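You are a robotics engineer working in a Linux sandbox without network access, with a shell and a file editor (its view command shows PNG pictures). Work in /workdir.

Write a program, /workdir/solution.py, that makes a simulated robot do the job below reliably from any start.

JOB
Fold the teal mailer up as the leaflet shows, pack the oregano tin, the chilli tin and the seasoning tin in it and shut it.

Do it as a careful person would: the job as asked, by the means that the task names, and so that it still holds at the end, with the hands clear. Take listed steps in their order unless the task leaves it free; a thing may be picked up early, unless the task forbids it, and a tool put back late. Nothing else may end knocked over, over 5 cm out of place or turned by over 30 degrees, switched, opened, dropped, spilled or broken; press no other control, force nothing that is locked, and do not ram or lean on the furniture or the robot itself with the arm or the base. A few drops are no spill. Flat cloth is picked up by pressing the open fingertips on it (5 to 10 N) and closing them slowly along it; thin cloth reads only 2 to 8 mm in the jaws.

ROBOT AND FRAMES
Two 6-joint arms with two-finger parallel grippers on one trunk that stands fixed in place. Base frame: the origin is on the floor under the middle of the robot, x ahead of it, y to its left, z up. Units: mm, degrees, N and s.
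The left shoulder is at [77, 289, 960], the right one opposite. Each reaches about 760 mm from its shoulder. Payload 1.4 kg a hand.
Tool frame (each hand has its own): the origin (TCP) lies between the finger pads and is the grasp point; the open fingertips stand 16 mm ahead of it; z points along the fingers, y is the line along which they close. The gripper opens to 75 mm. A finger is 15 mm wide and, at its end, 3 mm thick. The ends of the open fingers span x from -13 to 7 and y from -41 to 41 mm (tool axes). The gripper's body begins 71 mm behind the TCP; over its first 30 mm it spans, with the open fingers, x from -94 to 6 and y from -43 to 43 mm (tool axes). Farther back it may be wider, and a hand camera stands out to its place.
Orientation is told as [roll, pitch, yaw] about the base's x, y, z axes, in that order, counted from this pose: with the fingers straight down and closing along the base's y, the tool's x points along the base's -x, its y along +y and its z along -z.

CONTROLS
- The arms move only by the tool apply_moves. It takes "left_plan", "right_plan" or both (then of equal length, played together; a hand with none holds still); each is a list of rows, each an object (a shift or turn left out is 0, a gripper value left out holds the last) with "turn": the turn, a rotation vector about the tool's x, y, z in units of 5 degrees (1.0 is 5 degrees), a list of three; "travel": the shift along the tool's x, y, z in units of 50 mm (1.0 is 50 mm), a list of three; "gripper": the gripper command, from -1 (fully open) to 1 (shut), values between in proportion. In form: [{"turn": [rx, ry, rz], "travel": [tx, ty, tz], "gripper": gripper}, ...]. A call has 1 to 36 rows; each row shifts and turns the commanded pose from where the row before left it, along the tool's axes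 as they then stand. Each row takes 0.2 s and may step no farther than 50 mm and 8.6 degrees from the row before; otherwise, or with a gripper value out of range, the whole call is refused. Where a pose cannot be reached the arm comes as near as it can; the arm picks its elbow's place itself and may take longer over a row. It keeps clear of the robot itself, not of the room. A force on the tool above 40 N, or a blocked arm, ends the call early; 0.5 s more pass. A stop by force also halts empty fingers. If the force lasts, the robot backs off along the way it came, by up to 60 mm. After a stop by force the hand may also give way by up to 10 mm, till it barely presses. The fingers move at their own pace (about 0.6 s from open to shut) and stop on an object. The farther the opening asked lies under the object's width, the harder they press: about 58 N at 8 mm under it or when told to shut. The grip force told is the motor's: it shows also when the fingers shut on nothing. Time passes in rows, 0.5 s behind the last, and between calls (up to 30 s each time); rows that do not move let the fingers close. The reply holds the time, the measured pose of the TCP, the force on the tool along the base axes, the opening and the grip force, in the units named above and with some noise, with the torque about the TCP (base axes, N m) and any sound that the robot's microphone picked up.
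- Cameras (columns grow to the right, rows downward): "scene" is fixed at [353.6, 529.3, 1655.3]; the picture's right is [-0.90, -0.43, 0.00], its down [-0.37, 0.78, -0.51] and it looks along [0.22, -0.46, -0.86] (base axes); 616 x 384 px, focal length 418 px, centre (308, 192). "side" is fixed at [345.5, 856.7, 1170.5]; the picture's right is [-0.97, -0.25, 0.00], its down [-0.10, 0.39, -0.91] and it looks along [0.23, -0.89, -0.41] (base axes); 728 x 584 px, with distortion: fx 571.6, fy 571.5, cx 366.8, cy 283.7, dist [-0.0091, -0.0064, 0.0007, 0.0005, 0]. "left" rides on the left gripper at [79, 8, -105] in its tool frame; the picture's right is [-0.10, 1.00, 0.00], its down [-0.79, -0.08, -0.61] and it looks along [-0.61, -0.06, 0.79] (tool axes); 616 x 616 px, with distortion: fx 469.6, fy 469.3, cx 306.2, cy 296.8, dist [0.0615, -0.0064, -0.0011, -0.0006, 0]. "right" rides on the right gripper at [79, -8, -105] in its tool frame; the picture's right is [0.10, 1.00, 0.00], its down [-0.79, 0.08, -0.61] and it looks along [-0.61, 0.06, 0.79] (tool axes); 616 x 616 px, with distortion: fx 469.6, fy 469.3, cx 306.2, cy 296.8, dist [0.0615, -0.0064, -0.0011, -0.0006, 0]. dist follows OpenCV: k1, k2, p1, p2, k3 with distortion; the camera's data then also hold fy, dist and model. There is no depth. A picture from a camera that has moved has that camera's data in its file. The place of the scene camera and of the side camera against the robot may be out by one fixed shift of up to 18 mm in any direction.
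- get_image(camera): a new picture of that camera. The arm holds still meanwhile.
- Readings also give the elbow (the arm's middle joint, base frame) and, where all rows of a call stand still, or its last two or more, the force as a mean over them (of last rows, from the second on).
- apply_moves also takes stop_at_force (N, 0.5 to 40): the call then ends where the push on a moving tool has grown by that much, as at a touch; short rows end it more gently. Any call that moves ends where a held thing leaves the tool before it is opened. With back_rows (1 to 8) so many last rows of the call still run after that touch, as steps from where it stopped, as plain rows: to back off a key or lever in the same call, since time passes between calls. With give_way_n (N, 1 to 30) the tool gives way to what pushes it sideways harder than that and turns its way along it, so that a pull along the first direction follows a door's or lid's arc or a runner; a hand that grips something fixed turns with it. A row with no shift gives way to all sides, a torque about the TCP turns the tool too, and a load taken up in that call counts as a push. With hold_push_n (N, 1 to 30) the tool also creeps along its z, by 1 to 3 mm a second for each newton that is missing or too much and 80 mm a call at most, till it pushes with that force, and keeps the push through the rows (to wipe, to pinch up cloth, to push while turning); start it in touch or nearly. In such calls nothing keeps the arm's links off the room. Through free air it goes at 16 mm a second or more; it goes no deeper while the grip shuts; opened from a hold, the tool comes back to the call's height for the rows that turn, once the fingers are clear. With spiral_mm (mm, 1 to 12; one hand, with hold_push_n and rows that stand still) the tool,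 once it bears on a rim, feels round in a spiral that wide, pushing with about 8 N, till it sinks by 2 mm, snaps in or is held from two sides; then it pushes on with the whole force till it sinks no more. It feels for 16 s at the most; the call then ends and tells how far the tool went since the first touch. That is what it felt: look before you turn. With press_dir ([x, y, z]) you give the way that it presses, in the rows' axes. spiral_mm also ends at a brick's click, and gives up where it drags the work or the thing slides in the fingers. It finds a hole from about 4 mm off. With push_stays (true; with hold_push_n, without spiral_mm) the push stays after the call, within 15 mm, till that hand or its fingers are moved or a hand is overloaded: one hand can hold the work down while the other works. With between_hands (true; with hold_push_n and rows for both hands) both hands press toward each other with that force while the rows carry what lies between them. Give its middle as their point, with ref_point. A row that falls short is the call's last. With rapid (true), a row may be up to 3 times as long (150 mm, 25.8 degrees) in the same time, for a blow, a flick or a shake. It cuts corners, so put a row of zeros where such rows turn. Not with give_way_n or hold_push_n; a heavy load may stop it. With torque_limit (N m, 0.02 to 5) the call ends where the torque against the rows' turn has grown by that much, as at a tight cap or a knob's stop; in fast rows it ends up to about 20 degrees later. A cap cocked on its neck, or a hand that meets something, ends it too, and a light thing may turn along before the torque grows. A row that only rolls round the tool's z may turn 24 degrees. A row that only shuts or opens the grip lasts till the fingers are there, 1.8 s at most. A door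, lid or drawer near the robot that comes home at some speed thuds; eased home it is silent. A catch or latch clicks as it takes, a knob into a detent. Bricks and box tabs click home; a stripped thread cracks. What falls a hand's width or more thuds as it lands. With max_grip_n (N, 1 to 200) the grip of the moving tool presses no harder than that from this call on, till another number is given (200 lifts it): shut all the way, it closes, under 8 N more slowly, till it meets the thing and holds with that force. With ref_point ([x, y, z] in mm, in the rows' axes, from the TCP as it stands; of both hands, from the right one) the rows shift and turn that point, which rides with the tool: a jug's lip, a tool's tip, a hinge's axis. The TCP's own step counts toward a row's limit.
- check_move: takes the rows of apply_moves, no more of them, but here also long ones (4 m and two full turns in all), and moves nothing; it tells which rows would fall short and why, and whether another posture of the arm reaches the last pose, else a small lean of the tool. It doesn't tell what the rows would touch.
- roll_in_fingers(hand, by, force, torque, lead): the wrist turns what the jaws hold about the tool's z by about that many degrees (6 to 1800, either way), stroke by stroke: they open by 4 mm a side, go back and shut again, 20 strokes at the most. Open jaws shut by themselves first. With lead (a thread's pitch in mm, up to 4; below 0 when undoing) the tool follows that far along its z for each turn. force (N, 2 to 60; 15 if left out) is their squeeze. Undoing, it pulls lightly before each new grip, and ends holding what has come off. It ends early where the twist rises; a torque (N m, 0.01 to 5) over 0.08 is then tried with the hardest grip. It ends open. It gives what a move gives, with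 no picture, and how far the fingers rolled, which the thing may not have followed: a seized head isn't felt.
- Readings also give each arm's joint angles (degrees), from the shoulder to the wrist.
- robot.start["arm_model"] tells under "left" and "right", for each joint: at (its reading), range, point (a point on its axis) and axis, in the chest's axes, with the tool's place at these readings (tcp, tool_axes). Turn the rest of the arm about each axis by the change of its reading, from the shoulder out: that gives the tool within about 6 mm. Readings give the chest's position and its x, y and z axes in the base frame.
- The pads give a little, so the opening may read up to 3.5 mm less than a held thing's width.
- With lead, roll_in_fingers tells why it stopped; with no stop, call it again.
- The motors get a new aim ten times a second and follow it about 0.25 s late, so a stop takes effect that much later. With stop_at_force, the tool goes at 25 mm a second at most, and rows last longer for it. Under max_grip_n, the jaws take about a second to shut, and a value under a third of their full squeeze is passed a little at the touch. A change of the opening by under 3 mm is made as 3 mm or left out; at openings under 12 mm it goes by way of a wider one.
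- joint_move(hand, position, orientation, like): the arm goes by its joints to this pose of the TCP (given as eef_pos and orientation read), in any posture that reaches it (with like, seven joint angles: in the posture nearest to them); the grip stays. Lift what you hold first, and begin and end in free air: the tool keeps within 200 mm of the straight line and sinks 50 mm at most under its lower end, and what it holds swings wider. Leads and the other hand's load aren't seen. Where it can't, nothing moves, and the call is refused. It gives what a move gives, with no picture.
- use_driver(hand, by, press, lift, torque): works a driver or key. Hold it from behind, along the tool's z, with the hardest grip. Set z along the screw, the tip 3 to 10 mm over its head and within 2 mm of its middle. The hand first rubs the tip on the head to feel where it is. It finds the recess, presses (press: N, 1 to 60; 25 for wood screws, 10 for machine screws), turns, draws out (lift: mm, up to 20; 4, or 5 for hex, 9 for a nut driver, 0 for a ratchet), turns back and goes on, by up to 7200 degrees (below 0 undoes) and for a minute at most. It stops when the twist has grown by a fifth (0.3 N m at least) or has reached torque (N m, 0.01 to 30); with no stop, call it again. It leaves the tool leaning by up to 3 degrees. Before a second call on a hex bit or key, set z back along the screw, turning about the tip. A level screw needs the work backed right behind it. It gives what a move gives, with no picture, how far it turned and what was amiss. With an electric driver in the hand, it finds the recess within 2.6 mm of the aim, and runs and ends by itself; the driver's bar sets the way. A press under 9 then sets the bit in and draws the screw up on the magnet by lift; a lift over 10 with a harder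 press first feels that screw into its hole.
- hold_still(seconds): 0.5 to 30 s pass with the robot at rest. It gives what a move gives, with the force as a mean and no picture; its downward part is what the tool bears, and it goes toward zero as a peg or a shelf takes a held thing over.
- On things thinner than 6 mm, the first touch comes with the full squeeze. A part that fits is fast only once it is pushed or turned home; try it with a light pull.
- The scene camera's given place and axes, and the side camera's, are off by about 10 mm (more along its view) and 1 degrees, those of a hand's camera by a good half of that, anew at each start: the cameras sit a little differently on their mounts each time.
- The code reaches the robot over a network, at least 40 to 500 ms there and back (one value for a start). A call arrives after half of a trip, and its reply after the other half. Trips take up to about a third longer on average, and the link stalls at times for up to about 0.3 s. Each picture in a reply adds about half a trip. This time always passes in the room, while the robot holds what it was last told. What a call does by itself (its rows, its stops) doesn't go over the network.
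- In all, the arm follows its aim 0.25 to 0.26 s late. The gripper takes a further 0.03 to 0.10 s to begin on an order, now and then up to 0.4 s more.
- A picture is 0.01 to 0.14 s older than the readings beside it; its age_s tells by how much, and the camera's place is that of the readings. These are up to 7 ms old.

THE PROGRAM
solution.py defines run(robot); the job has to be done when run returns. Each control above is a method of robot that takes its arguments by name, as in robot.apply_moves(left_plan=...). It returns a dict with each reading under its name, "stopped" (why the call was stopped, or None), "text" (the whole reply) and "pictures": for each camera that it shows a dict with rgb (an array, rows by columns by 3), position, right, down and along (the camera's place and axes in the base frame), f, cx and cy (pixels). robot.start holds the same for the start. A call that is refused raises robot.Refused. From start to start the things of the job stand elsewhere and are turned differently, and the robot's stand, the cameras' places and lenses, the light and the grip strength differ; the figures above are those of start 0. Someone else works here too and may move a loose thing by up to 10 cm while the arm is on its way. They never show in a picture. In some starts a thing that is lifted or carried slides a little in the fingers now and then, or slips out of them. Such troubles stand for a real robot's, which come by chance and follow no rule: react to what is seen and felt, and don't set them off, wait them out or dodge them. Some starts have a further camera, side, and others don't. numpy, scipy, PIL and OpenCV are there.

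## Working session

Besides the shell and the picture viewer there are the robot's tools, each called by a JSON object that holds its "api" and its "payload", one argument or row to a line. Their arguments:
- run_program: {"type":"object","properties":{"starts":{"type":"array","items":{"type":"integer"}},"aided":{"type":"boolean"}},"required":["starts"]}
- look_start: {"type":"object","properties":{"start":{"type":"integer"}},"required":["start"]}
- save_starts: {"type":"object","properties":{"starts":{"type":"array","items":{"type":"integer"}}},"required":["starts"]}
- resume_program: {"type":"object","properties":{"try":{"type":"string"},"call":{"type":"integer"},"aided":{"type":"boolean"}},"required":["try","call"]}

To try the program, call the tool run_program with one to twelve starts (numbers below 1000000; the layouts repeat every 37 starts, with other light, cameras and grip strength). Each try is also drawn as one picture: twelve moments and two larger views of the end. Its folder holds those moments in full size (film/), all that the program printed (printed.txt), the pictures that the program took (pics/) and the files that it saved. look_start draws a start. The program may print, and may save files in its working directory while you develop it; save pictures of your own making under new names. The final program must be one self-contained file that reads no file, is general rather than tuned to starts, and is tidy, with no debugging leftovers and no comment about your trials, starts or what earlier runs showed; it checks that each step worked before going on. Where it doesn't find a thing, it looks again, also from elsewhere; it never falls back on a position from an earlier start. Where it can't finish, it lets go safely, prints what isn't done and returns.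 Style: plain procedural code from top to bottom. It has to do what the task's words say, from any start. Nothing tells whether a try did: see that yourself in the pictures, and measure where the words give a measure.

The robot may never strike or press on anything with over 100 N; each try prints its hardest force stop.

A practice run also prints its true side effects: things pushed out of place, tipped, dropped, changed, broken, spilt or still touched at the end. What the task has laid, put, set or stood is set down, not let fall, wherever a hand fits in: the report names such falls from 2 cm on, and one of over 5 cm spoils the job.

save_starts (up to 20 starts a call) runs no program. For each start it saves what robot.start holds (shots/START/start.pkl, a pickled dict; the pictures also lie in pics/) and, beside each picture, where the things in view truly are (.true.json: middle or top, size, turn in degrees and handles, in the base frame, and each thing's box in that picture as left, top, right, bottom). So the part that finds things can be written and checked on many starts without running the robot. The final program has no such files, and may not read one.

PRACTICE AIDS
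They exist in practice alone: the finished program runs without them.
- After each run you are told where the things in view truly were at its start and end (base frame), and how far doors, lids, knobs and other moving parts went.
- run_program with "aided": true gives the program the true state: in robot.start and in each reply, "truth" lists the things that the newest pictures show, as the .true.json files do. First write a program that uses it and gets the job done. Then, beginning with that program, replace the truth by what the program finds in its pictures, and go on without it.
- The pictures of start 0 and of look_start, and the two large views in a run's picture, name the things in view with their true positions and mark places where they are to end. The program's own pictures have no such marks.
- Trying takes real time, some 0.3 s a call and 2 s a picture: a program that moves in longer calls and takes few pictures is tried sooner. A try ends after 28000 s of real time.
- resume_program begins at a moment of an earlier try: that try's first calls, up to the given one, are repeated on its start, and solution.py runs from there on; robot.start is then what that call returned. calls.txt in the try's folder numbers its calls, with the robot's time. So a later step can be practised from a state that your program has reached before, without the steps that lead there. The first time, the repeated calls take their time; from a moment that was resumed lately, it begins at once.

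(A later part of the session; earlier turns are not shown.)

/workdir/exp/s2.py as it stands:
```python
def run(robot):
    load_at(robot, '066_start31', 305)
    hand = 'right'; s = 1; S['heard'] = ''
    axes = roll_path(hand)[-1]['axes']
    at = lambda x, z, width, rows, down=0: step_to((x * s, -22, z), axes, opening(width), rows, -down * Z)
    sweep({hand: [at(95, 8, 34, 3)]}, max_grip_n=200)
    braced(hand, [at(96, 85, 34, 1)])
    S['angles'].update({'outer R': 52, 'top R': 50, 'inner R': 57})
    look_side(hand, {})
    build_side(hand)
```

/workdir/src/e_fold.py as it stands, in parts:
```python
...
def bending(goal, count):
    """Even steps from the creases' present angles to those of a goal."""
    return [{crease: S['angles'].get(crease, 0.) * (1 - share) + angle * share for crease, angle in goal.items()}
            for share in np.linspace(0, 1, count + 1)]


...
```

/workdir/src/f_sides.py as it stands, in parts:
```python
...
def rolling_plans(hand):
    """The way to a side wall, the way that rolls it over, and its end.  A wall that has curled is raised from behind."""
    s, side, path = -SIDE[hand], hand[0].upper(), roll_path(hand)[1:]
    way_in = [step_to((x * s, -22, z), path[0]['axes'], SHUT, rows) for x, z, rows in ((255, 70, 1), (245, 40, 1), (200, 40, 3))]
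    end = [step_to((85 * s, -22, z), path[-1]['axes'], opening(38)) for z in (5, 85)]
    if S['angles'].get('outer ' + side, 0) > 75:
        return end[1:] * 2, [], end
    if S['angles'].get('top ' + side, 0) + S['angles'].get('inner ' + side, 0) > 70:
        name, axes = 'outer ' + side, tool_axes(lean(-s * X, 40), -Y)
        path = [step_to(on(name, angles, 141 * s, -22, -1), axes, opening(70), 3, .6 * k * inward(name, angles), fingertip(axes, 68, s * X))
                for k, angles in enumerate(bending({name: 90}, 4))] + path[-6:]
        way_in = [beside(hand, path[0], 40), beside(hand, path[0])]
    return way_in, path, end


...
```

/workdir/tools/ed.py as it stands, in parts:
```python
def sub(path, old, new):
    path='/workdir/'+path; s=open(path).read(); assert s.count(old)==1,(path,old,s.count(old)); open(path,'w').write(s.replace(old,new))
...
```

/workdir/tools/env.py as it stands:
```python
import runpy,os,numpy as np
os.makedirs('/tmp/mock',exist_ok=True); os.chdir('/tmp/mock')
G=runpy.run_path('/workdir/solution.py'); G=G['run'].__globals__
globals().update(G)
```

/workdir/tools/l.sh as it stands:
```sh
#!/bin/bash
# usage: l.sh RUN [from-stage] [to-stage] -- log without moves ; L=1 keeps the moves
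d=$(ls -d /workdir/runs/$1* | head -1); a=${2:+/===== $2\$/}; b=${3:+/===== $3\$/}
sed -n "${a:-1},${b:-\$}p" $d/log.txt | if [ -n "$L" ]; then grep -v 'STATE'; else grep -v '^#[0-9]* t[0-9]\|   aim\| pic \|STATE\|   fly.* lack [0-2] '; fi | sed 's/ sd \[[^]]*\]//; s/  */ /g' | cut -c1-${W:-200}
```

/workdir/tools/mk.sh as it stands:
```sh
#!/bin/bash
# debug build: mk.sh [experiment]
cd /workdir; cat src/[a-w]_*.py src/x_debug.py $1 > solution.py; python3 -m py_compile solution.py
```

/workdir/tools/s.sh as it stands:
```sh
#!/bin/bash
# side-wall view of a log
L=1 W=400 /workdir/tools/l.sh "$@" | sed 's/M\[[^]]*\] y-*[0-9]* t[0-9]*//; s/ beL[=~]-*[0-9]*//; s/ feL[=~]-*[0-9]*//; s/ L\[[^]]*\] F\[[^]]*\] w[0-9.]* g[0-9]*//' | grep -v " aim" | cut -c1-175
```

{"api": "resume_program", "payload": {
  "try": "066_start31",
  "call": 305,
  "aided": true
}}

```text
start 31: the program crashed; ended at 799 s after 23 calls; force stops 0; side effects: gift front is still touched; picture: runs/069_start31/film.png
truly, at the start (base frame, mm): teal mailer middle [333.0, 223.0, 741.0], turned -105.0 degrees; oregano tin middle [374.0, -300.0, 753.0], turned -54.0 degrees; teal mailer inside top [337.0, 222.0, 743.0], turned -105.0 degrees; chilli tin middle [443.0, -262.0, 753.0], turned -71.0 degrees; seasoning tin middle [511.0, -225.0, 753.0], turned -57.0 degrees; teal mailer right outer wall middle [300.0, 97.0, 741.0], turned to -0.0 degrees (shut 90.0, open 0.0); narrow packing tray middle [443.0, -262.0, 745.0], turned -61.0 degrees; teal mailer right wall top middle [291.0, 63.0, 741.0], turned to 0.0 degrees (shut 90.0, open 0.0); teal mailer right back ear middle [389.0, 83.0, 741.0], turned to 0.0 degrees (shut 90.0, open 0.0); teal mailer right front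 ear middle [216.0, 128.0, 741.0], turned to -0.0 degrees (shut 90.0, open 0.0); teal mailer right inner wall middle [283.0, 30.0, 741.0], turned to 0.0 degrees (shut 90.0, open 0.0); teal mailer back wall middle [421.0, 200.0, 741.0], turned to -0.0 degrees (shut 90.0, open 0.0); teal mailer front wall middle [246.0, 246.0, 741.0], turned to 0.0 degrees (shut 90.0, open 0.0); teal mailer right lid wing middle [479.0, 70.0, 741.0], turned to 0.0 degrees (shut 90.0, open 0.0); teal mailer lid middle [507.0, 177.0, 741.0], turned to -0.0 degrees (shut 90.0, open 0.0); teal mailer left outer wall middle [366.0, 348.0, 741.0], turned to -0.0 degrees (shut 90.0, open 0.0)
truly, at the end (base frame, mm): teal mailer middle [413.0, 165.0, 742.0], turned -96.0 degrees; oregano tin middle [374.0, -300.0, 753.0], turned -54.0 degrees; teal mailer inside top [416.0, 164.0, 743.0], turned -96.0 degrees; chilli tin middle [443.0, -262.0, 753.0], turned -71.0 degrees; seasoning tin middle [511.0, -225.0, 753.0], turned -57.0 degrees; teal mailer right wall top middle [399.0, 28.0, 794.0], turned to 49.5 degrees (shut 90.0, open 0.0); teal mailer left front ear middle [359.0, 291.0, 772.0], turned to -13.6 degrees (shut 90.0, open 0.0); teal mailer right inner wall middle [402.0, 58.0, 807.0], turned to 61.2 degrees (shut 90.0, open 0.0); teal mailer right outer wall middle [401.0, 47.0, 766.0], turned to 50.6 degrees (shut 90.0, open 0.0); teal mailer front wall middle [354.0, 170.0, 773.0], turned to 89.7 degrees (shut 90.0, open 0.0); teal mailer right front ear middle [371.0, 73.0, 772.0], turned to 89.5 degrees (shut 90.0, open 0.0); teal mailer left outer wall middle [425.0, 294.0, 742.0], turned to 0.5 degrees (shut 90.0, open 0.0); teal mailer right back ear middle [439.0,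 65.0, 774.0], turned to 86.3 degrees (shut 90.0, open 0.0); teal mailer left wall top middle [429.0, 329.0, 742.0], turned to -0.0 degrees (shut 90.0, open 0.0); teal mailer right lid wing middle [470.0, 48.0, 862.0], turned to 1.5 degrees (shut 90.0, open 0.0); teal mailer left back ear middle [489.0, 279.0, 771.0], turned to -7.0 degrees (shut 90.0, open 0.0)
truly, parts that move: teal mailer right outer wall turns from 90 (shut) to 0 (open) degrees: -0 at the start, -0 to 90.2 on the way, 50.6 at the end; teal mailer right wall top turns from 90 (shut) to 0 (open) degrees: 0 at the start, 0 to 69 on the way, 49.5 at the end; teal mailer right back ear turns from 90 (shut) to 0 (open) degrees: 0 at the start, 0 to 89.8 on the way, 86.3 at the end; teal mailer right front ear turns from 90 (shut) to 0 (open) degrees: -0 at the start, -0 to 89.8 on the way, 89.5 at the end; teal mailer right inner wall turns from 90 (shut) to 0 (open) degrees: 0 at the start, 0 to 111.2 on the way, 61.2 at the end; teal mailer back wall turns from 90 (shut) to 0 (open) degrees: -0 at the start, -0 to 84.1 on the way, 84.1 at the end; teal mailer front wall turns from 90 (shut) to 0 (open) degrees: 0 at the start, 0 to 89.7 on the way, 89.7 at the end; teal mailer right lid wing turns from 90 (shut) to 0 (open) degrees: 0 at the start, 0 to 1.5 on the way, 1.5 at the end
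solution.py:35: RuntimeWarning: invalid value encountered in divide
  return np.array(v, float) / np.linalg.norm(v, axis=-1, keepdims=True)
Traceback (most recent call last):
  File "solution.py", line 2258, in run
    build_side(hand)
    ~~~~~~~~~~^^^^^^
  File "solution.py", line 1681, in build_side
    roll_side(hand)
    ~~~~~~~~~^^^^^^
  File "solution.py", line 1623, in roll_side
    swing(hand, path, 7)
    ~~~~~^^^^^^^^^^^^^^^
  File "solution.py", line 1271, in swing
    braced(hand, [{**w, 'point': w['point'] + shift, 'force': force * normal}])
    ~~~~~~^^^^^^^^^^^^^^^^^^^^^^^^^^^^^^^^^^^^^^^^^^^^^^^^^^^^^^^^^^^^^^^^^^^^^
  File "solution.py", line 903, in braced
    return sweep({hand: plan, **({OTHER[hand]: [against(w) for w in plan]} if 'holder' in S else {})}, **options)
  File "solution.py", line 597, in sweep
    return move({h: [(*bearing(h, *in_room(w['point'], w['axes'], w['at']), F @ w['force'], w['at'], True, F @ w['torque']), w['grip'], w['rows'])
  File "solution.py", line 561, in move
    count = int(np.ceil(max(max(steps_between(aims[h][-1], ends[h], step, swing), *goals[h][3:], 1) for h in plans) - 1e-6))
ValueError: cannot convert float NaN to integer
```

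```bash
cd /workdir; tools/s.sh 069
```

```text
#306 t739 R[ 95.6 -21. 5.9] F[-2. 1. -0.] w33.5 g1 |  back=83 beR=89 feR=90 front=90 inR=100 outR=89 topR=69 
#307 t740 R[ 96.7 -24.1 79.8] F[-6. 5. -1.] w33.5 g0 |  back~83 beR=86 feR=90 front=90 inR=61 outR=52 topR=50 
#308 t743 R[124.7 -22.3 218.2] F[-5. 6. 1.] w0.0 g37 |  back=82 beR~86 feR=90 front=90 inR=61 outR~52 topR~50 
#310 t747 R[119.4 35.2 202. ] F[ 6. -10. -2.] w0.0 g36 |  back=82 beR~86 feR~90 front=90 inR=61 outR~52 topR~50 
#311 look 174/265 m351 [0.2 1.3 0.3] back=82(0.6) lid=-13(1.1) |  back=82 beR~86 feR~90 front=90 inR=61 outR~52 topR~50
make_way right 0 [396.3 164.2 -95.5] 14.0 way 14.0 [0. 0.] right_back_wall
#312 t751 |  back=82 beR~86 feR~90 front=90 inR=61 outR~52 topR~50 
 fly right size 45 lack 0 ends [36.8 48.2] ['hover', 'right_back_wall', 'build_side']
#313 t756 R[175. 128.9 118. ] F[ 1. -5. 0.] w0.0 g36 |  back=82 beR=86 feR~90 front=90 inR~61 outR~52 topR=50 
#314 t761 R[180.1 127.9 112.9] F[ 1. -7. -1.] w0.0 g36 |  back=82 beR=86 feR~90 front=90 inR~61 outR~52 topR=50 
#315 t764 R[139.4 -23.9 196.7] F[ 3. -1. 0.] w0.0 g36 |  back=82 beR~86 feR~90 front=90 inR=61 outR~52 topR=50 
#317 t768 R[120.9 36.5 202.5] F[-2. 1. -1.] w0.0 g37 |  back=82 beR~86 feR~90 front=90 inR=61 outR~52 topR~50 
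#318 look 173/270 m366 [-0.4 -0.7 -0.1] back=81(0.6) lid=-10(1.0) |  back=82 beR~86 feR~90 front=90 inR=61 outR~52 topR~50
make_way right 0 [395.8 164.1 -95.6] 14.0 way 14.0 [0. 0.] right_back_wall
#319 t772 |  back=82 beR~86 feR~90 front=90 inR=61 outR~52 topR~50 
 fly right size 45 lack 0 ends [35. 48.3] ['hover', 'right_back_wall', 'build_side']
#320 t777 R[173.9 126.4 120.8] F[ 1. -5. 0.] w0.0 g37 |  back=82 beR=86 feR~90 front=90 inR~61 outR~52 topR=50 
#321 t783 R[177.4 124.3 117.8] F[ 2. -8. -1.] w0.0 g36 |  back=84 beR=86 feR~90 front=90 inR~61 outR~52 topR=50 
#322 t786 R[140.3 -24.9 196.5] F[ 2. 1. -3.] w0.0 g36 |  back=84 beR~86 feR~90 front=90 inR=61 outR~52 topR=50 
#324 t789 R[120.4 36.7 201.6] F[ 6. -13. -3.] w0.0 g36 |  back=84 beR~86 feR~90 front=90 inR=61 outR~52 topR~50 
#325 look 183/264 m416 [ 0.3 -0.7 0. ] back=85(0.6) lid=2(0.8) |  back=84 beR~86 feR~90 front=90 inR=61 outR~52 topR~50
make_way right 0 [394.8 163.8 -95.6] 14.0 way 14.0 [0. 0.] roll_side
#326 t794 |  back=84 beR~86 feR~90 front=90 inR=61 outR~52 topR~50 
#327 t797 R[164.1 -22.1 93.6] F[ 3. -5. -0.] w70.2 g0 |  back~84 beR=86 feR=90 front=90 inR=61 outR=51 topR=50 
#328 t798 R[162.3 -22. 58.9] F[-0. -0. 2.] w70.2 g0 |  back~84 beR=86 feR=90 front=90 inR=61 outR=51 topR=50 
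```

```bash
cd /workdir; cat > /tmp/e.py <<'E'
exec(open('/workdir/tools/ed.py').read())
f='src/f_sides.py'
sub(f,"3, .6 * k * inward","3, .5 * k * inward")
sub(f,"enumerate(bending({name: 90}, 4))","enumerate(bending({name: 90}, 4), 1)")
E
python3 /tmp/e.py; sed -i "s/    look_side(hand, {})/    S['angles']['back'] = 85/" exp/s2.py; tools/mk.sh exp/s2.py
```

```text
(no output)
```

{"api": "resume_program", "payload": {
  "try": "066_start31",
  "call": 305,
  "aided": true
}}

```text
start 31: the program ran to its end; ended at 786 s after 27 calls; force stops 0; side effects: gift front is still touched; picture: runs/070_start31/film.png
truly, at the start (base frame, mm): teal mailer middle [333.0, 223.0, 741.0], turned -105.0 degrees; oregano tin middle [374.0, -300.0, 753.0], turned -54.0 degrees; teal mailer inside top [337.0, 222.0, 743.0], turned -105.0 degrees; chilli tin middle [443.0, -262.0, 753.0], turned -71.0 degrees; seasoning tin middle [511.0, -225.0, 753.0], turned -57.0 degrees; teal mailer right outer wall middle [300.0, 97.0, 741.0], turned to -0.0 degrees (shut 90.0, open 0.0); narrow packing tray middle [443.0, -262.0, 745.0], turned -61.0 degrees; teal mailer right wall top middle [291.0, 63.0, 741.0], turned to 0.0 degrees (shut 90.0, open 0.0); teal mailer right back ear middle [389.0, 83.0, 741.0], turned to 0.0 degrees (shut 90.0, open 0.0); teal mailer right front ear middle [216.0, 128.0, 741.0], turned to -0.0 degrees (shut 90.0, open 0.0); teal mailer right inner wall middle [283.0, 30.0, 741.0], turned to 0.0 degrees (shut 90.0, open 0.0); teal mailer back wall middle [421.0, 200.0, 741.0], turned to -0.0 degrees (shut 90.0, open 0.0); teal mailer front wall middle [246.0, 246.0, 741.0], turned to 0.0 degrees (shut 90.0, open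 0.0); teal mailer right lid wing middle [479.0, 70.0, 741.0], turned to 0.0 degrees (shut 90.0, open 0.0); teal mailer lid middle [507.0, 177.0, 741.0], turned to -0.0 degrees (shut 90.0, open 0.0); teal mailer left outer wall middle [366.0, 348.0, 741.0], turned to -0.0 degrees (shut 90.0, open 0.0)
truly, at the end (base frame, mm): teal mailer middle [414.0, 165.0, 742.0], turned -95.0 degrees; oregano tin middle [374.0, -300.0, 753.0], turned -54.0 degrees; teal mailer inside top [418.0, 164.0, 743.0], turned -95.0 degrees; chilli tin middle [443.0, -262.0, 753.0], turned -71.0 degrees; seasoning tin middle [511.0, -225.0, 753.0], turned -57.0 degrees; teal mailer right wall top middle [405.0, 70.0, 805.0], turned to 84.6 degrees (shut 90.0, open 0.0); teal mailer left front ear middle [360.0, 291.0, 772.0], turned to -13.7 degrees (shut 90.0, open 0.0); teal mailer right inner wall middle [406.0, 74.0, 774.0], turned to 94.8 degrees (shut 90.0, open 0.0); teal mailer right outer wall middle [405.0, 67.0, 773.0], turned to 89.6 degrees (shut 90.0, open 0.0); teal mailer right front ear middle [372.0, 73.0, 772.0], turned to 89.5 degrees (shut 90.0, open 0.0); teal mailer front wall middle [355.0, 170.0, 773.0], turned to 89.4 degrees (shut 90.0, open 0.0); teal mailer right back ear middle [439.0, 67.0, 773.0], turned to 89.5 degrees (shut 90.0, open 0.0); teal mailer left outer wall middle [426.0, 294.0, 742.0], turned to 0.4 degrees (shut 90.0, open 0.0); teal mailer right lid wing middle [479.0, 48.0, 861.0], turned to 1.4 degrees (shut 90.0, open 0.0); teal mailer left wall top middle [429.0, 329.0, 742.0], turned to -0.0 degrees (shut 90.0, open 0.0); teal mailer left back ear middle [488.0, 280.0, 772.0], turned to -7.0 degrees (shut 90.0, open 0.0)
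truly, parts that move: teal mailer right outer wall turns from 90 (shut) to 0 (open) degrees: -0 at the start, -0 to 90.2 on the way, 89.6 at the end; teal mailer right wall top turns from 90 (shut) to 0 (open) degrees: 0 at the start, 0 to 84.6 on the way, 84.6 at the end; teal mailer right back ear turns from 90 (shut) to 0 (open) degrees: 0 at the start, 0 to 93.4 on the way, 89.5 at the end; teal mailer right front ear turns from 90 (shut) to 0 (open) degrees: -0 at the start, -0 to 90.7 on the way, 89.5 at the end; teal mailer right inner wall turns from 90 (shut) to 0 (open) degrees: 0 at the start, 0 to 112.1 on the way, 94.8 at the end; teal mailer back wall turns from 90 (shut) to 0 (open) degrees: -0 at the start, -0 to 87.7 on the way, 87.7 at the end; teal mailer front wall turns from 90 (shut) to 0 (open) degrees: 0 at the start, 0 to 89.7 on the way, 89.4 at the end; teal mailer right lid wing turns from 90 (shut) to 0 (open) degrees: 0 at the start, 0 to 1.4 on the way, 1.4 at the end
```

```bash
cd /workdir; tools/s.sh 070
```

```text
#306 t739 R[ 95.6 -21. 5.9] F[-2. 1. -0.] w33.5 g1 |  back=83 beR=89 feR=90 front=90 inR=100 outR=89 topR=69 
#307 t740 R[ 97.4 -22.7 79.5] F[ 0. 0. -2.] w33.5 g0 |  back~83 beR=86 feR=90 front=90 inR=61 outR=53 topR=50 
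make_way right 0 [395. 164.6 -95.8] 14.0 way 14.0 [0. 0.] roll_side
#308 t744 |  back~83 beR=86 feR=90 front=90 inR=61 outR=53 topR=50 
#309 t747 R[164. -23. 93.6] F[-2. 3. 0.] w69.5 g0 |  back~83 beR=86 feR=90 front=90 inR=61 outR=52 topR=50 
#310 t748 R[161.4 -23. 59. ] F[-1. 2. 1.] w69.5 g0 |  back~83 beR=86 feR=90 front=90 inR=61 outR=52 topR=50 
#311 t750 R[ 99.4 -21.1 60.8] F[ 6. -6. 1.] w69.5 g0 |  back~83 beR=86 feR=90 front=90 inR=61 outR=54 topR=50 
#312 t751 R[ 94.4 -21.2 62.5] F[ 3. -3. 1.] w69.5 g0 |  back~83 beR=86 feR=90 front=90 inR=61 outR=60 topR=50 
#313 t752 R[ 88. -21.3 64.9] F[ 6. -8. 1.] w69.5 g0 |  back~83 beR=86 feR=90 front=90 inR=61 outR=69 topR=50 
#314 t753 R[ 80. -21.3 67.3] F[ 2. -1. 0.] w69.5 g1 |  back=81 beR=87 feR=90 front=90 inR=61 outR=79 topR=50 
#315 t755 R[ 73.5 -21.4 68.3] F[ 4. -2. 0.] w69.5 g1 |  back=81 beR=89 feR=90 front=90 inR=61 outR=88 topR=50 
#316 t756 R[ 83.9 -24.4 53.5] F[ 7. -4. 0.] w56.5 g0 |  back=81 beR=86 feR=91 front=90 inR=61 outR=75 topR=50 
#317 t757 R[ 79.5 -24.2 49.7] F[11. -7. 0.] w53.6 g1 |  back=82 beR=93 feR=91 front=90 inR=63 outR=82 topR=51 
#318 t758 R[ 79.6 -22.5 43.9] F[ 9. -6. 1.] w49.0 g0 |  back=81 beR=88 feR=91 front=90 inR=69 outR=84 topR=55 
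#319 t760 R[ 80.9 -21.4 37.9] F[ 4. -2. 1.] w41.8 g0 |  back=81 beR=89 feR=91 front=90 inR=75 outR=87 topR=60 
#320 t761 R[ 85. -20.6 32.7] F[ 7. -4. 0.] w32.0 g1 |  back=82 beR=89 feR=91 front=90 inR=82 outR=88 topR=66 
#321 t762 R[ 89.5 -20.7 29.9] F[-2. 2. 2.] w22.0 g0 |  back=82 beR=89 feR=91 front=90 inR=93 outR=89 topR=69 
#322 t764 R[ 85.8 -23.4 3.6] F[ 4. -3. 2.] w38.2 g0 |  back=82 beR=89 feR=91 front=90 inR=89 outR=89 topR=69 
#323 t765 R[ 89.2 -21.5 5.4] F[-7. 6. -1.] w22.3 g0 |  back=82 beR=89 feR=91 front=90 inR=99 outR=89 topR=69 
#324 t767 R[ 95.1 -21.1 5.6] F[ 1. 0. -0.] w12.6 g2 |  back=82 beR=90 feR=90 front=89 inR=109 outR=90 topR=68 stopped in row 4 (right hand): the held thing left the tool; the 
#325 t768 R[ 95.3 -21.2 5.9] F[-10. 8. -2.] w8.6 g50 |  back=83 beR=90 feR=90 front=89 inR=112 outR=90 topR=68 
#326 t772 R[ 92.7 -19.7 23.8] F[-6. 3. -2.] w16.9 g1 |  back=82 beR=89 feR=90 front=89 inR=101 outR=89 topR=70 
#327 t775 R[ 95.9 -20.6 23.2] F[ 1. -1. -0.] w9.0 g9 |  back=83 beR=90 feR=90 front=90 inR=111 outR=90 topR=69 
#328 t777 R[ 96.8 -24.2 -0.5] F[-2. 1. 18.] w9.4 g9 |  back=87 beR=90 feR=90 front=89 inR=100 outR=90 topR=81 heard: click, click
#329 t779 R[ 99.7 -19.5 9.9] F[ 7. -4. 1.] w34.2 g0 |  back=88 beR=90 feR=90 front=89 inR=99 outR=90 topR=80 
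#330 t780 R[ 98. -20.5 80. ] F[ 9. -5. -1.] w34.2 g0 |  back~88 beR=90 feR=90 front=89 inR=99 outR=90 topR=80 
#331 t782 R[91. -9.3 94.5] F[ 7. -6. -1.] w0.0 g39 |  back~88 beR=90 feR=90 front=89 inR=99 lid=-13 outR=90 topR=80 
#332 t786 R[93.8 -9.9 89.7] F[-6. 3. -1.] w0.0 g39 |  back~88 beR=90 feR=90 front=89 inR=95 lid~-13 outR=90 topR=85 
```

```bash
cd /workdir; grep -n "fly.* lack \([3-9]\|[1-9][0-9]\) " runs/06[567]_*/log.txt | cut -c1-150 | grep -v start57; grep -B1 "fly.* lack \([3-9]\|[1-9][0-9]\) " runs/067_start57/log.txt | head -8 | cut -c1-200; cat tools/plan.py | head -60
```

```text
runs/065_start18/log.txt:139:   fly left size 110 lack 13 ends [ 8.9 30.2] ['survey', 'inspect', 'raise_back_wall']
runs/065_start18/log.txt:143:   fly left size 110 lack 10 ends [39.1 25. ] ['hover', 'raise_back_wall', 'run']
runs/065_start18/log.txt:177:   fly left size 110 lack 12 ends [35.9 31.1] ['survey', 'inspect', 'raise_back_wall']
runs/065_start21/log.txt:138:   fly left size 110 lack 10 ends [38.4 10. ] ['hover', 'raise_back_wall', 'run']
runs/065_start21/log.txt:172:   fly left size 110 lack 20 ends [21.  45.9] ['survey', 'inspect', 'raise_back_wall']
runs/065_start21/log.txt:246:   fly right size 110 lack 10 ends [ 1.4 -8. ] ['survey', 'inspect', 'look_side']
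runs/065_start24/log.txt:204:   fly right size 110 lack 14 ends [ 5.5 20.9] ['survey', 'inspect', 'look_side']
runs/065_start26/log.txt:111:   fly left size 110 lack 13 ends [ 9.9 31.2] ['survey', 'inspect', 'raise_back_wall']
runs/065_start26/log.txt:115:   fly left size 110 lack 18 ends [30.8 35.9] ['hover', 'raise_back_wall', 'run']
runs/065_start26/log.txt:149:   fly left size 110 lack 20 ends [31.5 38.4] ['survey', 'inspect', 'raise_back_wall']
runs/065_start26/log.txt:159:   fly left size 110 lack 13 ends [ 9.7 36.3] ['survey', 'inspect', 'raise_back_wall']
runs/065_start26/log.txt:163:   fly left size 110 lack 12 ends [35.  35.9] ['hover', 'raise_back_wall', 'run']
runs/065_start26/log.txt:197:   fly left size 110 lack 20 ends [31.1 38.5] ['survey', 'inspect', 'raise_back_wall']
runs/065_start27/log.txt:162:   fly left size 110 lack 3 ends [43.  34.1] ['survey', 'inspect', 'raise_back_wall']
runs/065_start28/log.txt:111:   fly left size 110 lack 5 ends [30.5 35.9] ['hover', 'raise_back_wall', 'run']
runs/065_start28/log.txt:145:   fly left size 110 lack 8 ends [31.9 41.9] ['survey', 'inspect', 'raise_back_wall']
runs/065_start29/log.txt:150:   fly left size 110 lack 7 ends [14.1 39.5] ['survey', 'inspect', 'raise_back_wall']
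runs/065_start29/log.txt:154:   fly left size 110 lack 13 ends [36.5 28.3] ['hover', 'raise_back_wall', 'run']
runs/065_start29/log.txt:188:   fly left size 110 lack 12 ends [16.8 47.8] ['survey', 'inspect', 'raise_back_wall']
runs/066_start1/log.txt:126:   fly left size 110 lack 11 ends [12.  40.1] ['survey', 'inspect', 'raise_back_wall']
runs/066_start10/log.txt:115:   fly left size 110 lack 15 ends [34.4 20. ] ['hover', 'raise_back_wall', 'run']
runs/066_start10/log.txt:149:   fly left size 110 lack 11 ends [27.8 38.5] ['survey', 'inspect', 'raise_back_wall']
runs/066_start10/log.txt:221:   fly right size 110 lack 10 ends [ 1.3 -9.8] ['survey', 'inspect', 'look_side']
runs/066_start31/log.txt:129:   fly left size 110 lack 10 ends [33. -2.] ['hover', 'raise_back_wall', 'run']
runs/066_start31/log.txt:548:   fly left size 110 lack 7 ends [31. 24.] ['hover', 'lift_side', 'build_side']
runs/066_start31/log.txt:564:   fly left size 110 lack 6 ends [25.  35.4] ['survey', 'inspect', 'look_side']
runs/066_start35/log.txt:92:   fly left size 110 lack 7 ends [35.4 54.9] ['hover', 'raise_back_wall', 'run']
runs/067_start1/log.txt:130:   fly left size 110 lack 5 ends [33. 33.] ['survey', 'inspect', 'raise_back_wall']
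runs/067_start23/log.txt:166:   fly left size 110 lack 9 ends [12.5 31.5] ['survey', 'inspect', 'raise_back_wall']
runs/067_start23/log.txt:204:   fly left size 110 lack 7 ends [25.6 43.2] ['survey', 'inspect', 'raise_back_wall']
runs/067_start33/log.txt:112:   fly left size 45 lack 3 ends [33.6 35.3] ['hover', 'raise_back_wall', 'run']
runs/067_start39/log.txt:100:   fly left size 110 lack 10 ends [35.  37.9] ['hover', 'raise_back_wall', 'run']
runs/067_start39/log.txt:134:   fly left size 110 lack 8 ends [49.8 39.8] ['survey', 'inspect', 'raise_back_wall']
runs/067_start63/log.txt:128:   fly left size 110 lack 14 ends [33.3 34.9] ['hover', 'raise_back_wall', 'run']
runs/067_start63/log.txt:162:   fly left size 110 lack 15 ends [39.2 34.2] ['survey', 'inspect', 'raise_back_wall']
#114 look 314/368 m308 [ 2.1 -0.9 -0.1] sd [1.  1.2 0.2] back=36(0.5) lid=11(0.8) tuck=-0(0.9) | M[399 181 741] y-9 t0 back=36 lid=10
   fly left size 110 lack 16 ends [32.9 56.8] ['hover', 'raise_back_wall', 'run']
--
#133 t339 L[-43.7 166.6  38.1] F[-4. -5.  1.] w0.0 g43 R[-34.1 -25.7  -3. ] F[ 1. -2. 18.] w0.0 g42 | M[399 181 741] y-9 t0 back=12 lid=6 
   fly left size 110 lack 11 ends [36.2 30.8] ['survey', 'inspect', 'raise_back_wall']
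--
#146 look 295/365 m321 [-0.1 -1.6 -0.2] sd [1.  1.2 0.2] back=37(0.5) lid=12(0.8) tuck=-0(0.8) | M[399 181 741] y-9 t0 back=37 lid=10
   fly left size 110 lack 18 ends [32.6 58. ] ['hover', 'raise_back_wall', 'run']
"""usage: plan.py START... -- fast kinematic run of the stages after the layout, printing where make_way goes"""
import sys,pickle,collections,inspect as _i,io
from multiprocessing import Pool
exec(open('/workdir/tools/env.py').read().replace('globals().update(G)',''))
globals().update({k:v for k,v in G.items() if not k.startswith('__')})
from scipy.spatial.transform import Rotation as Rot
rooms=pickle.load(open('/workdir/an/rooms.pkl','rb')); L=pickle.load(open('/workdir/an/layouts.pkl','rb'))
def body(p,R):
    P=p+HAND_POINTS@R.T; return np.maximum(P[:,0]-168,800-P[:,2]).min()/2
def one(s):
    out=[]; st=pickle.load(open(f'/workdir/shots/{s}/start.pkl','rb')); T=L[s]; cur=['']
    class Robot:
        class Refused(Exception): pass
        def __init__(self): self.start=st; self.pose={h:reading(h,st) for h in HANDS}; self.w={h:75. for h in HANDS}; self.n=0; self.tins={n:np.array(T[n]['centre'][:2]) for n in TINS}; self.held=None
        def reply(self):
            r={'stopped':None,'text':'','time':0,'pictures':{}}
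            for h,(p,R) in self.pose.items():
                r[h+'_eef_pos']=p.tolist(); r[h+'_orientation']=Rot.from_matrix(R@np.diag([-1.,1,-1])).as_euler('xyz',degrees=True).tolist(); r[h+'_force']=[0,0,0]; r[h+'_width']=self.w[h]; r[h+'_grasp_force']=30*bool(self.held)
            return r
        def apply_moves(self,left_plan=None,right_plan=None,**k):
            self.n+=1; fs=[]; f=sys._getframe()
            while f: fs.append(f.f_code.co_name); f=f.f_back
            for h,plan in (('left',left_plan),('right',right_plan)):
                if not plan: continue
                p,R=self.pose[h]; worst=(99,)
                for i,row in enumerate(plan):
                    t=np.array(row['travel'])*50; v=np.array(row['turn'])*5; assert np.linalg.norm(t)<=50 and np.linalg.norm(v)<=8.6
                    p=p+R@t; R=R@turn(v); q,m=inverse(h,p,R); worst=min(worst,(round(float(min(m,body(p,R)))),'body' if body(p,R)<m else q.round().tolist()),key=lambda a:a[0])
                    if 'gripper' in row:
                        self.w[h]=(1-row['gripper'])*37.5
                        if self.w[h]<1 and 'grip_wall' in fs: self.w[h]=9 if S['angles'].get('outer '+h[0].upper(),0)>80 else 2.5
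                if worst[0]<0: out.append('   !! %s %s %s'%(h,worst,'<'.join(n for n in fs[1:6] if n not in('move','sweep'))))
                self.pose[h]=(p,R)
            p,R=true_pose('right',*self.pose['right']); pad=p+R@PAD
            for n,c in self.tins.items():
                if self.held==n or (np.linalg.norm(pad[:2]-c)<8 and pad[2]<770 and 'pack' in fs):
                    self.held=n if self.w['right']<50 else None
                    if self.held: self.w['right']=45; self.tins[n]=pad[:2]
            return dict(self.reply(),text='click'*('roll_side' in fs))
        def hold_still(self,seconds): return self.reply()
    r=Robot(); begin(r); S['error']={h:ERROR_MEAN*0 for h in HANDS}; cnt=collections.Counter()
    def look(hand,free={},guesses=({},),slack=0):
        fs=[]; f=sys._getframe()
        while f: fs.append(f.f_code.co_name); f=f.f_back
        A_=S['angles']
        for n in free: A_.setdefault(n,0.)
        if 'prise' in fs: cnt['p']+=1; A_.update({'lid':5*cnt['p']-5.})
        elif 'tip_back' in fs: A_['floor']=10
        elif 'make_way' in fs: pass
        elif 'see_lid' in fs: A_.update(guesses[-1])
        elif 'shut_lid' in fs and 'tuck_in' not in fs and 'look_lid' not in fs: A_.update(guesses[-1])
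        elif 'build_side' in fs:
            if any(n.startswith('outer') for n in guesses[-1]): A_.update(guesses[0] if len(guesses)==4 else guesses[-1])
            if 'back' in guesses[-1]: A_['back']=86
        return True
    def spot_tin(view,name,near,reach): S['tins'][name]=r.tins[name].copy(); return True
    def log(*a):
        if a[0] in('make_way','grasp') or (a[0]=='   fly' and float(a[4][5:])>2): out.append(' '.join(map(str,a)))
    nop=lambda *a,**k:None
    G.update(believe=look,snap=nop,spot_tin=spot_tin,LOG=log,show=nop,save_state=nop,truth_line=lambda:'',follow_holder=lambda:S.update(rest=reading(S['holder'][0])),given=lambda p:np.zeros(3),
```

```bash
cd /workdir; cat src/d_place.py
```

```text
# ---------------------------------------------------------------- moving the mailer about

CELL = 5.
GRID = A(500, 80), 600
CELLS = GRID[0] + np.dstack(np.meshgrid(*[np.arange(-GRID[1], GRID[1] + 1, CELL)] * 2))


def room_at(points, height=0.):
    """How far points are, seen from above, from anything on the table that reaches their height; low things are lowest at their rims."""
    index = np.int32(np.clip(np.round((points[..., :2] - GRID[0] + GRID[1]) / CELL), 0, len(CELLS) - 1))
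    anything, tall = S['room'][:, index[..., 1], index[..., 0]]
    return np.minimum(anything + 4 * np.maximum(height - 12, 0), tall)


def set_room(taken, tall):
    depth = lambda layer: cv2.distanceTransform(np.uint8(layer), cv2.DIST_L2, 5) * CELL
    S['room'] = np.array([depth(~layer) - depth(layer) for layer in (taken, tall)])


def map_room(views):
    """Maps the table's near edge and what stands on the table: all that has not the colour of the table round the blank."""
    outline = cKDTree(placed(S['place'], np.concatenate(list(FACES.values())))).query(CELLS)[0]
    bare = seen = 0
    for own in views.values():
        tints, clear = [], []
        for pic, eye, axes, _ in own:
            rgb = cv2.GaussianBlur(np.float32(pic['rgb']), (0, 0), 1.5) + 1
            laid = lambda layer: top_view(pic, eye, axes, layer, *GRID, CELL, TABLE)
            tints.append(laid(np.log(rgb[..., ::2] / rgb[..., 1:2])))
            clear.append((laid(1 - pic['robot']) > .99) & (np.linalg.norm(CELLS - eye[:2], axis=-1) < 2.2 * (eye[2] - TABLE)))
        tints, clear = np.array(tints), np.array(clear)
        table = np.median(tints[clear & (outline > 15) & (outline < 60) & (CELLS[..., 0] > S['place'][0])], 0)
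        bare = bare + (clear & (np.linalg.norm(tints - table, axis=-1) < .55 * np.linalg.norm(table))).sum(0)
        seen = seen + clear.sum(0)
    free = bare > .4 * seen
    x, known = CELLS[0, :, 0], (seen > 0) & (outline > 15) & (abs(CELLS[..., 1] - 150) < 400)
    S['edge'] = x[(x < S['place'][0]) & ((free & known).sum(0) < .5 * known.sum(0) + 2)].max()
    tins = np.min([np.linalg.norm(CELLS - spot, axis=-1) for spot in S['tins'].values()], 0, initial=np.inf)
    taken = np.uint8(~free & (outline > 15) & (x > S['edge'] + 15) | (tins < 40))
    _, patches, sizes, _ = cv2.connectedComponentsWithStats(cv2.morphologyEx(taken, cv2.MORPH_OPEN, np.ones((4, 4), np.uint8)))
    taken = (patches > 0) & (sizes[patches, cv2.CC_STAT_AREA] > (60 / CELL) ** 2)
    set_room(taken | (x < 100), taken & (x > S['place'][0] + 120) & (tins > 100))


def placed(places, points):
    """Where points of the mailer's frame lie on the table for each of many places."""
    c, s = cos(places[..., 2:]), sin(places[..., 2:])
    return np.stack([places[..., :1] + c * points[..., 0] - s * points[..., 1], places[..., 1:2] + s * points[..., 0] + c * points[..., 1]], -1)


def card_points(angles, every=3):
    """The corners of all panels and points along their rims, in the mailer's frame."""
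    return np.concatenate([np.r_[PANELS[name][3], EDGES[name][0][::every, :2]] @ R.T[:2] + t for name, (R, t) in panel_poses(angles).items()])


def room_for(places, points):
    """How much room the mailer has at each of many places, to other things and to the table's edge."""
    return np.minimum(room_at(placed(places, points), points[:, 2]).min(-1), places[..., 0] - S['edge'] - 60)


def reach(hand, places, plan):
    """The least room to its limits that a hand has along waypoints, for each of many places of the mailer."""
    c, s, zero = cos(places[:, 2]), sin(places[:, 2]), np.zeros(len(places))
    F = np.stack([c, -s, zero, s, c, zero, zero, zero, zero + 1], -1).reshape(-1, 3, 3)
    least = np.inf
    for w in plan:
        p, R = np.c_[places[:, :2], zero + TABLE] + F @ (w['point'] - w['axes'] @ w['at']), F @ w['axes']
        points = p[:, None] + np.r_[HAND_POINTS, [w['at']]] @ np.swapaxes(R, 1, 2)
        room = room_at(points, points[..., 2] - TABLE).min(-1)
        least = np.minimum(least, np.minimum(margin(hand, p, R), room))
    return least


PLACES = np.stack(np.meshgrid(np.arange(260, 581, 15.), np.arange(0, 381, 15.), np.arange(-130, 25, 7.)), -1).reshape(-1, 3)


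def fitness(places, plans):
    """The least room that the mailer and the hands with these waypoints have, for each of many places."""
    return np.min([room_for(places, card_points(S['angles'], 5))] + [reach(hand, places, plan) for hand, plan in plans.items()], 0)


def apart(places, goal):
    return np.hypot(*(places[..., :2] - goal[:2]).T).T + 2.2 * abs(wrap(places[..., 2] - goal[2]))


def pushes():
    """Pushes on the flat blank's rim: the point, its outward normal, and the blank's places on the way, in its own frame."""
    points, normals, cut = (np.concatenate([EDGES[name][k][1::3] for name in PANELS]) for k in range(3))
    outlines = [np.float32(panel[3]) for panel in PANELS.values()]
    outside = lambda p: -max(cv2.pointPolygonTest(outline, tuple(p), True) for outline in outlines)
    centre, radius = A(0, 48), 160.
    found = []
    for point, normal in zip(points[cut, :2], normals[cut, :2]):
        if outside(point + 24 * normal) > 22 and all(abs(outside(point + 8 * normal + s * normal[::-1] * (1, -1)) - 8) < 1.5 for s in (-14, 14)):
            for slant in (-25, 0, 25):
                force, arm = -Rz(slant)[:2, :2] @ normal, point - centre
                spin = (arm[0] * force[1] - arm[1] * force[0]) / radius ** 2 + 1e-7
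                speed = np.linalg.norm(force + spin * A(-arm[1], arm[0]))
                pivot = centre + A(-force[1], force[0]) / spin
                yaws = np.degrees(spin / speed) * np.arange(0, 201, 20.)
                found.append((point, normal, np.array([[*(pivot - Rz(yaw)[:2, :2] @ pivot), yaw] for yaw in yaws])))
    return map(np.array, zip(*found))


def pushing_pose(hand, places, point, normal, side, off=4., height=0.):
    """The TCP poses with the shut fingers' flat side at a point of the rim, leaning along the rim where the reach needs it."""
    level = lambda xy: np.concatenate([xy, 0 * xy[..., :1]], -1)
    tip = level(placed(places, (point + off * normal)[..., None, :])[..., 0, :]) + (TABLE + height) * Z
    out = level(placed(places * (0, 0, 1), normal[..., None, :])[..., 0, :])
    along, arm = np.cross(Z, out), level((tip - shoulder(hand))[..., :2])
    far = np.clip((np.linalg.norm(arm, axis=-1, keepdims=True) - 420) / 250, 0, .35)
    R = tool_axes(-Z - .12 * out + far * along * (along * unit(arm)).sum(-1, keepdims=True), side * along)
    return tip - R @ TIP, R


def best_push(goal, hands=HANDS):
    """The first of up to three pushes that bring the flat blank nearest to a place."""
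    points, normals, ways = pushes()
    rim = card_points({}, 4)
    least = min(8, room_for(S['place'], rim))
    beam, best = [(S['place'], None, 0.)], (apart(S['place'], goal), None)
    for depth in range(3):
        ends = []
        for place, first, spent in beam:
            places = np.dstack([placed(place, ways[..., :2].reshape(-1, 2)).reshape(*ways.shape[:2], 2), place[2] + ways[..., 2]])
            fine = room_for(places, rim) >= least
            for hand, side in ((h, s) for h in hands for s in (1, -1)):
                p, R = pushing_pose(hand, places, points[:, None], normals[:, None], side, 10.)
                able = fine & (room_at(p) > 25) & (p[..., 0] > S['edge'] + 8) & (margin(hand, p, R) > 6)
                costs = np.where(np.minimum.accumulate(able, 1), apart(places, goal), np.inf)
                costs = costs[:, 1:] + spent + 12 + .6 * np.arange(len(ways[0]) - 1)
                costs[sum(np.linalg.norm(points - point, axis=1) < 40 for point in S['slips'][hand]) > 1] = np.inf
                for k in np.argsort(costs, None)[:100]:
                    i, j = np.unravel_index(k, costs.shape)
                    ends.append((costs[i, j], places[i, j + 1], first or (hand, points[i], normals[i], side, places[i, :j + 2]), spent + 12 + .6 * j))
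        beam = []
        for cost, place, first, spent in sorted(ends, key=lambda end: end[0]):
            if cost < best[0]:
                best = cost, first
            if np.isfinite(cost) and len(beam) < 14 and all(apart(place, other[0]) > 45 for other in beam):
                beam.append((place, first, spent))
    return best[1]


def push(hand, point, normal, side, way):
    """Pushes the flat blank by its rim with the shut fingertips, which slide on the table: the harder, the oftener they have slipped off."""
    def pose(place, off, height, press=0., drag=0.):
        force = -press * Z - drag * Rz(place[2]) @ A(*normal, 0)
        return (*bearing(hand, *pushing_pose(hand, place, point, normal, side, off, height), force), SHUT)

    press = min(2.5 + 2 * len(S['slips'][hand]), 7)
    if hand == 'right':
        park('left')
    fly(hand, *pose(way[0], 12, 50)[:2], SHUT)
    move({hand: [pose(way[0], 12, 8), (*pose(way[0], 12, 0, press + 1.5), 3)] + [(*pose(place, 3, 0, press, 1 + press / 2), 2) for place in way]
          + [(*pose(way[-1], 12, 3), 3), pose(way[-1], 18, 60)]})
    S['place'] = A(*way[-1][:2], wrap(way[-1][2]))
    if hand == 'right':
        park('right')
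    see_blank()
    if apart(S['place'], way[0]) < .5 * apart(way[-1], way[0]) - 10:
        S['slips'][hand].append(point)


def find_blank():
    """Finds the flat blank in all cameras, and then more exactly from above."""
    _, x, y, yaw = match_blank([snap(camera) for camera in ('scene', 'left', 'right')], (420, 120), 300, np.arange(-180, 180, 5), 8.)
    S['place'] = A(x, y, yaw)
    beyond = CELLS[..., 0] > placed(S['place'], card_points({}))[:, 0].max() - 15
    set_room(beyond, beyond)
    park('right', SHUT)
    fly('left', A(min(x, 400) - 20, y, TABLE + 200), tool_axes(lean(X, 5), -X), SHUT)
    view = (*snap('left')[:3], (12., 3.))
    _, x, y, yaw = match_blank([view], S['place'][:2], 100, yaw + np.arange(-16, 17, 2), 4.)
    fit = fit_mailer([view], A(x, y, yaw), {})
    S['place'] = fit['place']
    LOG('blank', S['place'], fit['good'], fit['seen'], truth_line())
    return fit['good'] > max(60, .6 * fit['seen'])


def see_blank(hand='left'):
    inspect(hand, A(0, 50, 0), Rz(-S['place'][2]) @ A(.25, 0, -1), slack=ASTRAY, distance=400.)


def level_out(hands):
    """Turns and shifts the picture of the room so that these arms' feet are, on the whole, where they ought to be."""
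    yaw = np.mean([S['error'][hand][23] for hand in hands])
    feet = {hand: Rz(-yaw) @ (shoulder(hand) + S['error'][hand][18:21]) - shoulder(hand) for hand in hands}
    shift = np.mean(list(feet.values()), 0) * (1, 1, 0)
    for hand in hands:
        S['error'][hand][18:24] = *(feet[hand] - shift), *turn_of(Rz(-yaw) @ turn(S['error'][hand][21:24]))
    S['place'] = A(*(Rz(-yaw) @ mailer_frame()[0] - shift)[:2], S['place'][2] - yaw)
    return True


def look_round(hand, spots):
    """Looks at these spots of the table; gives those views, after the ones that the arm was calibrated with."""
    for spot in spots:
        survey(hand, A(*spot, TABLE), A((spot[0] - 280) / 600, 0, -1), 400.)
        S['pictures'][hand].append(snap(hand)[0])
    return [hand_view(hand, pic) for pic in S['pictures'].pop(hand)]


def draw_blank_nearer():
    """Pushes the blank toward the right arm with the left hand."""
    map_room({'left': look_round('left', ((560, 450), (580, 130), (400, -100)))})
    see_blank()
    places = PLACES[room_for(PLACES, card_points({}, 5)) > 10]
    stroke = len(places) and best_push(places[np.argmin(apart(places, A(390, 150, S['place'][2])))], ['left'])
    LOG('nearer', stroke and stroke[4][-1])
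    if stroke:
        push(*stroke)


def get_bearings():
    """Calibrates both arms on the blank, anew if it was moved meanwhile, and maps the table and the tins."""
    for attempt in range(6):
        S['error'] = {hand: ERROR_MEAN.copy() for hand in HANDS}
        if find_blank() and calibrate('left') and level_out(['left']):
            if len(viewpoints('right')) < 70 - 25 * attempt:
                draw_blank_nearer()
            elif park('left') and calibrate('right') and level_out(HANDS):
                park('right')
                place = S['place']
                see_blank()
                if apart(S['place'], place) < 7:
                    break
        park('left')
    else:
        raise GiveUp('the blank is not found')
    views = {}
    for hand, spots in (('left', ((580, 130), (560, 450), (300, 450))), ('right', ((300, -150), (450, -280), (600, -130)))):
        views[hand] = look_round(hand, spots)
        park(hand)
    for name in TINS:
        spot, score = max((match_tin(view, name, A(500, -180), 300) for view in views['right'][-3:]), key=lambda match: match[1])
        LOG(name, spot, '%.2f' % score, DBG['T'].get(name, {}).get('centre'))
        if score > .24:
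            S['tins'][name] = spot
    map_room(views)
    DRAW(views)


def lay_out():
    """Pushes the flat blank to a place where the hands can raise its back and front walls."""
    plans = wall_plans()
    scores = fitness(PLACES, plans)
    liking = np.minimum(scores, 24) - .015 * apart(PLACES, S['place'])
    see_blank()
    for attempt in range(24):
        goal, room = PLACES[np.argmax(liking)], fitness(S['place'][None], plans)[0]
        LOG('at', S['place'], '%.1f' % room, 'goal', goal, 'best %.1f' % scores.max(), 'edge', S['edge'])
        if room > min(10, scores.max() - 3) - attempt / 3:
            return
        stroke = best_push(goal)
        if stroke:
            LOG('push', stroke[0], stroke[1], stroke[2], stroke[3], stroke[4][-1], len(stroke[4]))
            push(*stroke)
        else:
            liking[apart(PLACES, goal) < 25] -= 10
    if room < -3:
        raise GiveUp('the blank cannot be pushed to where there is room')
```

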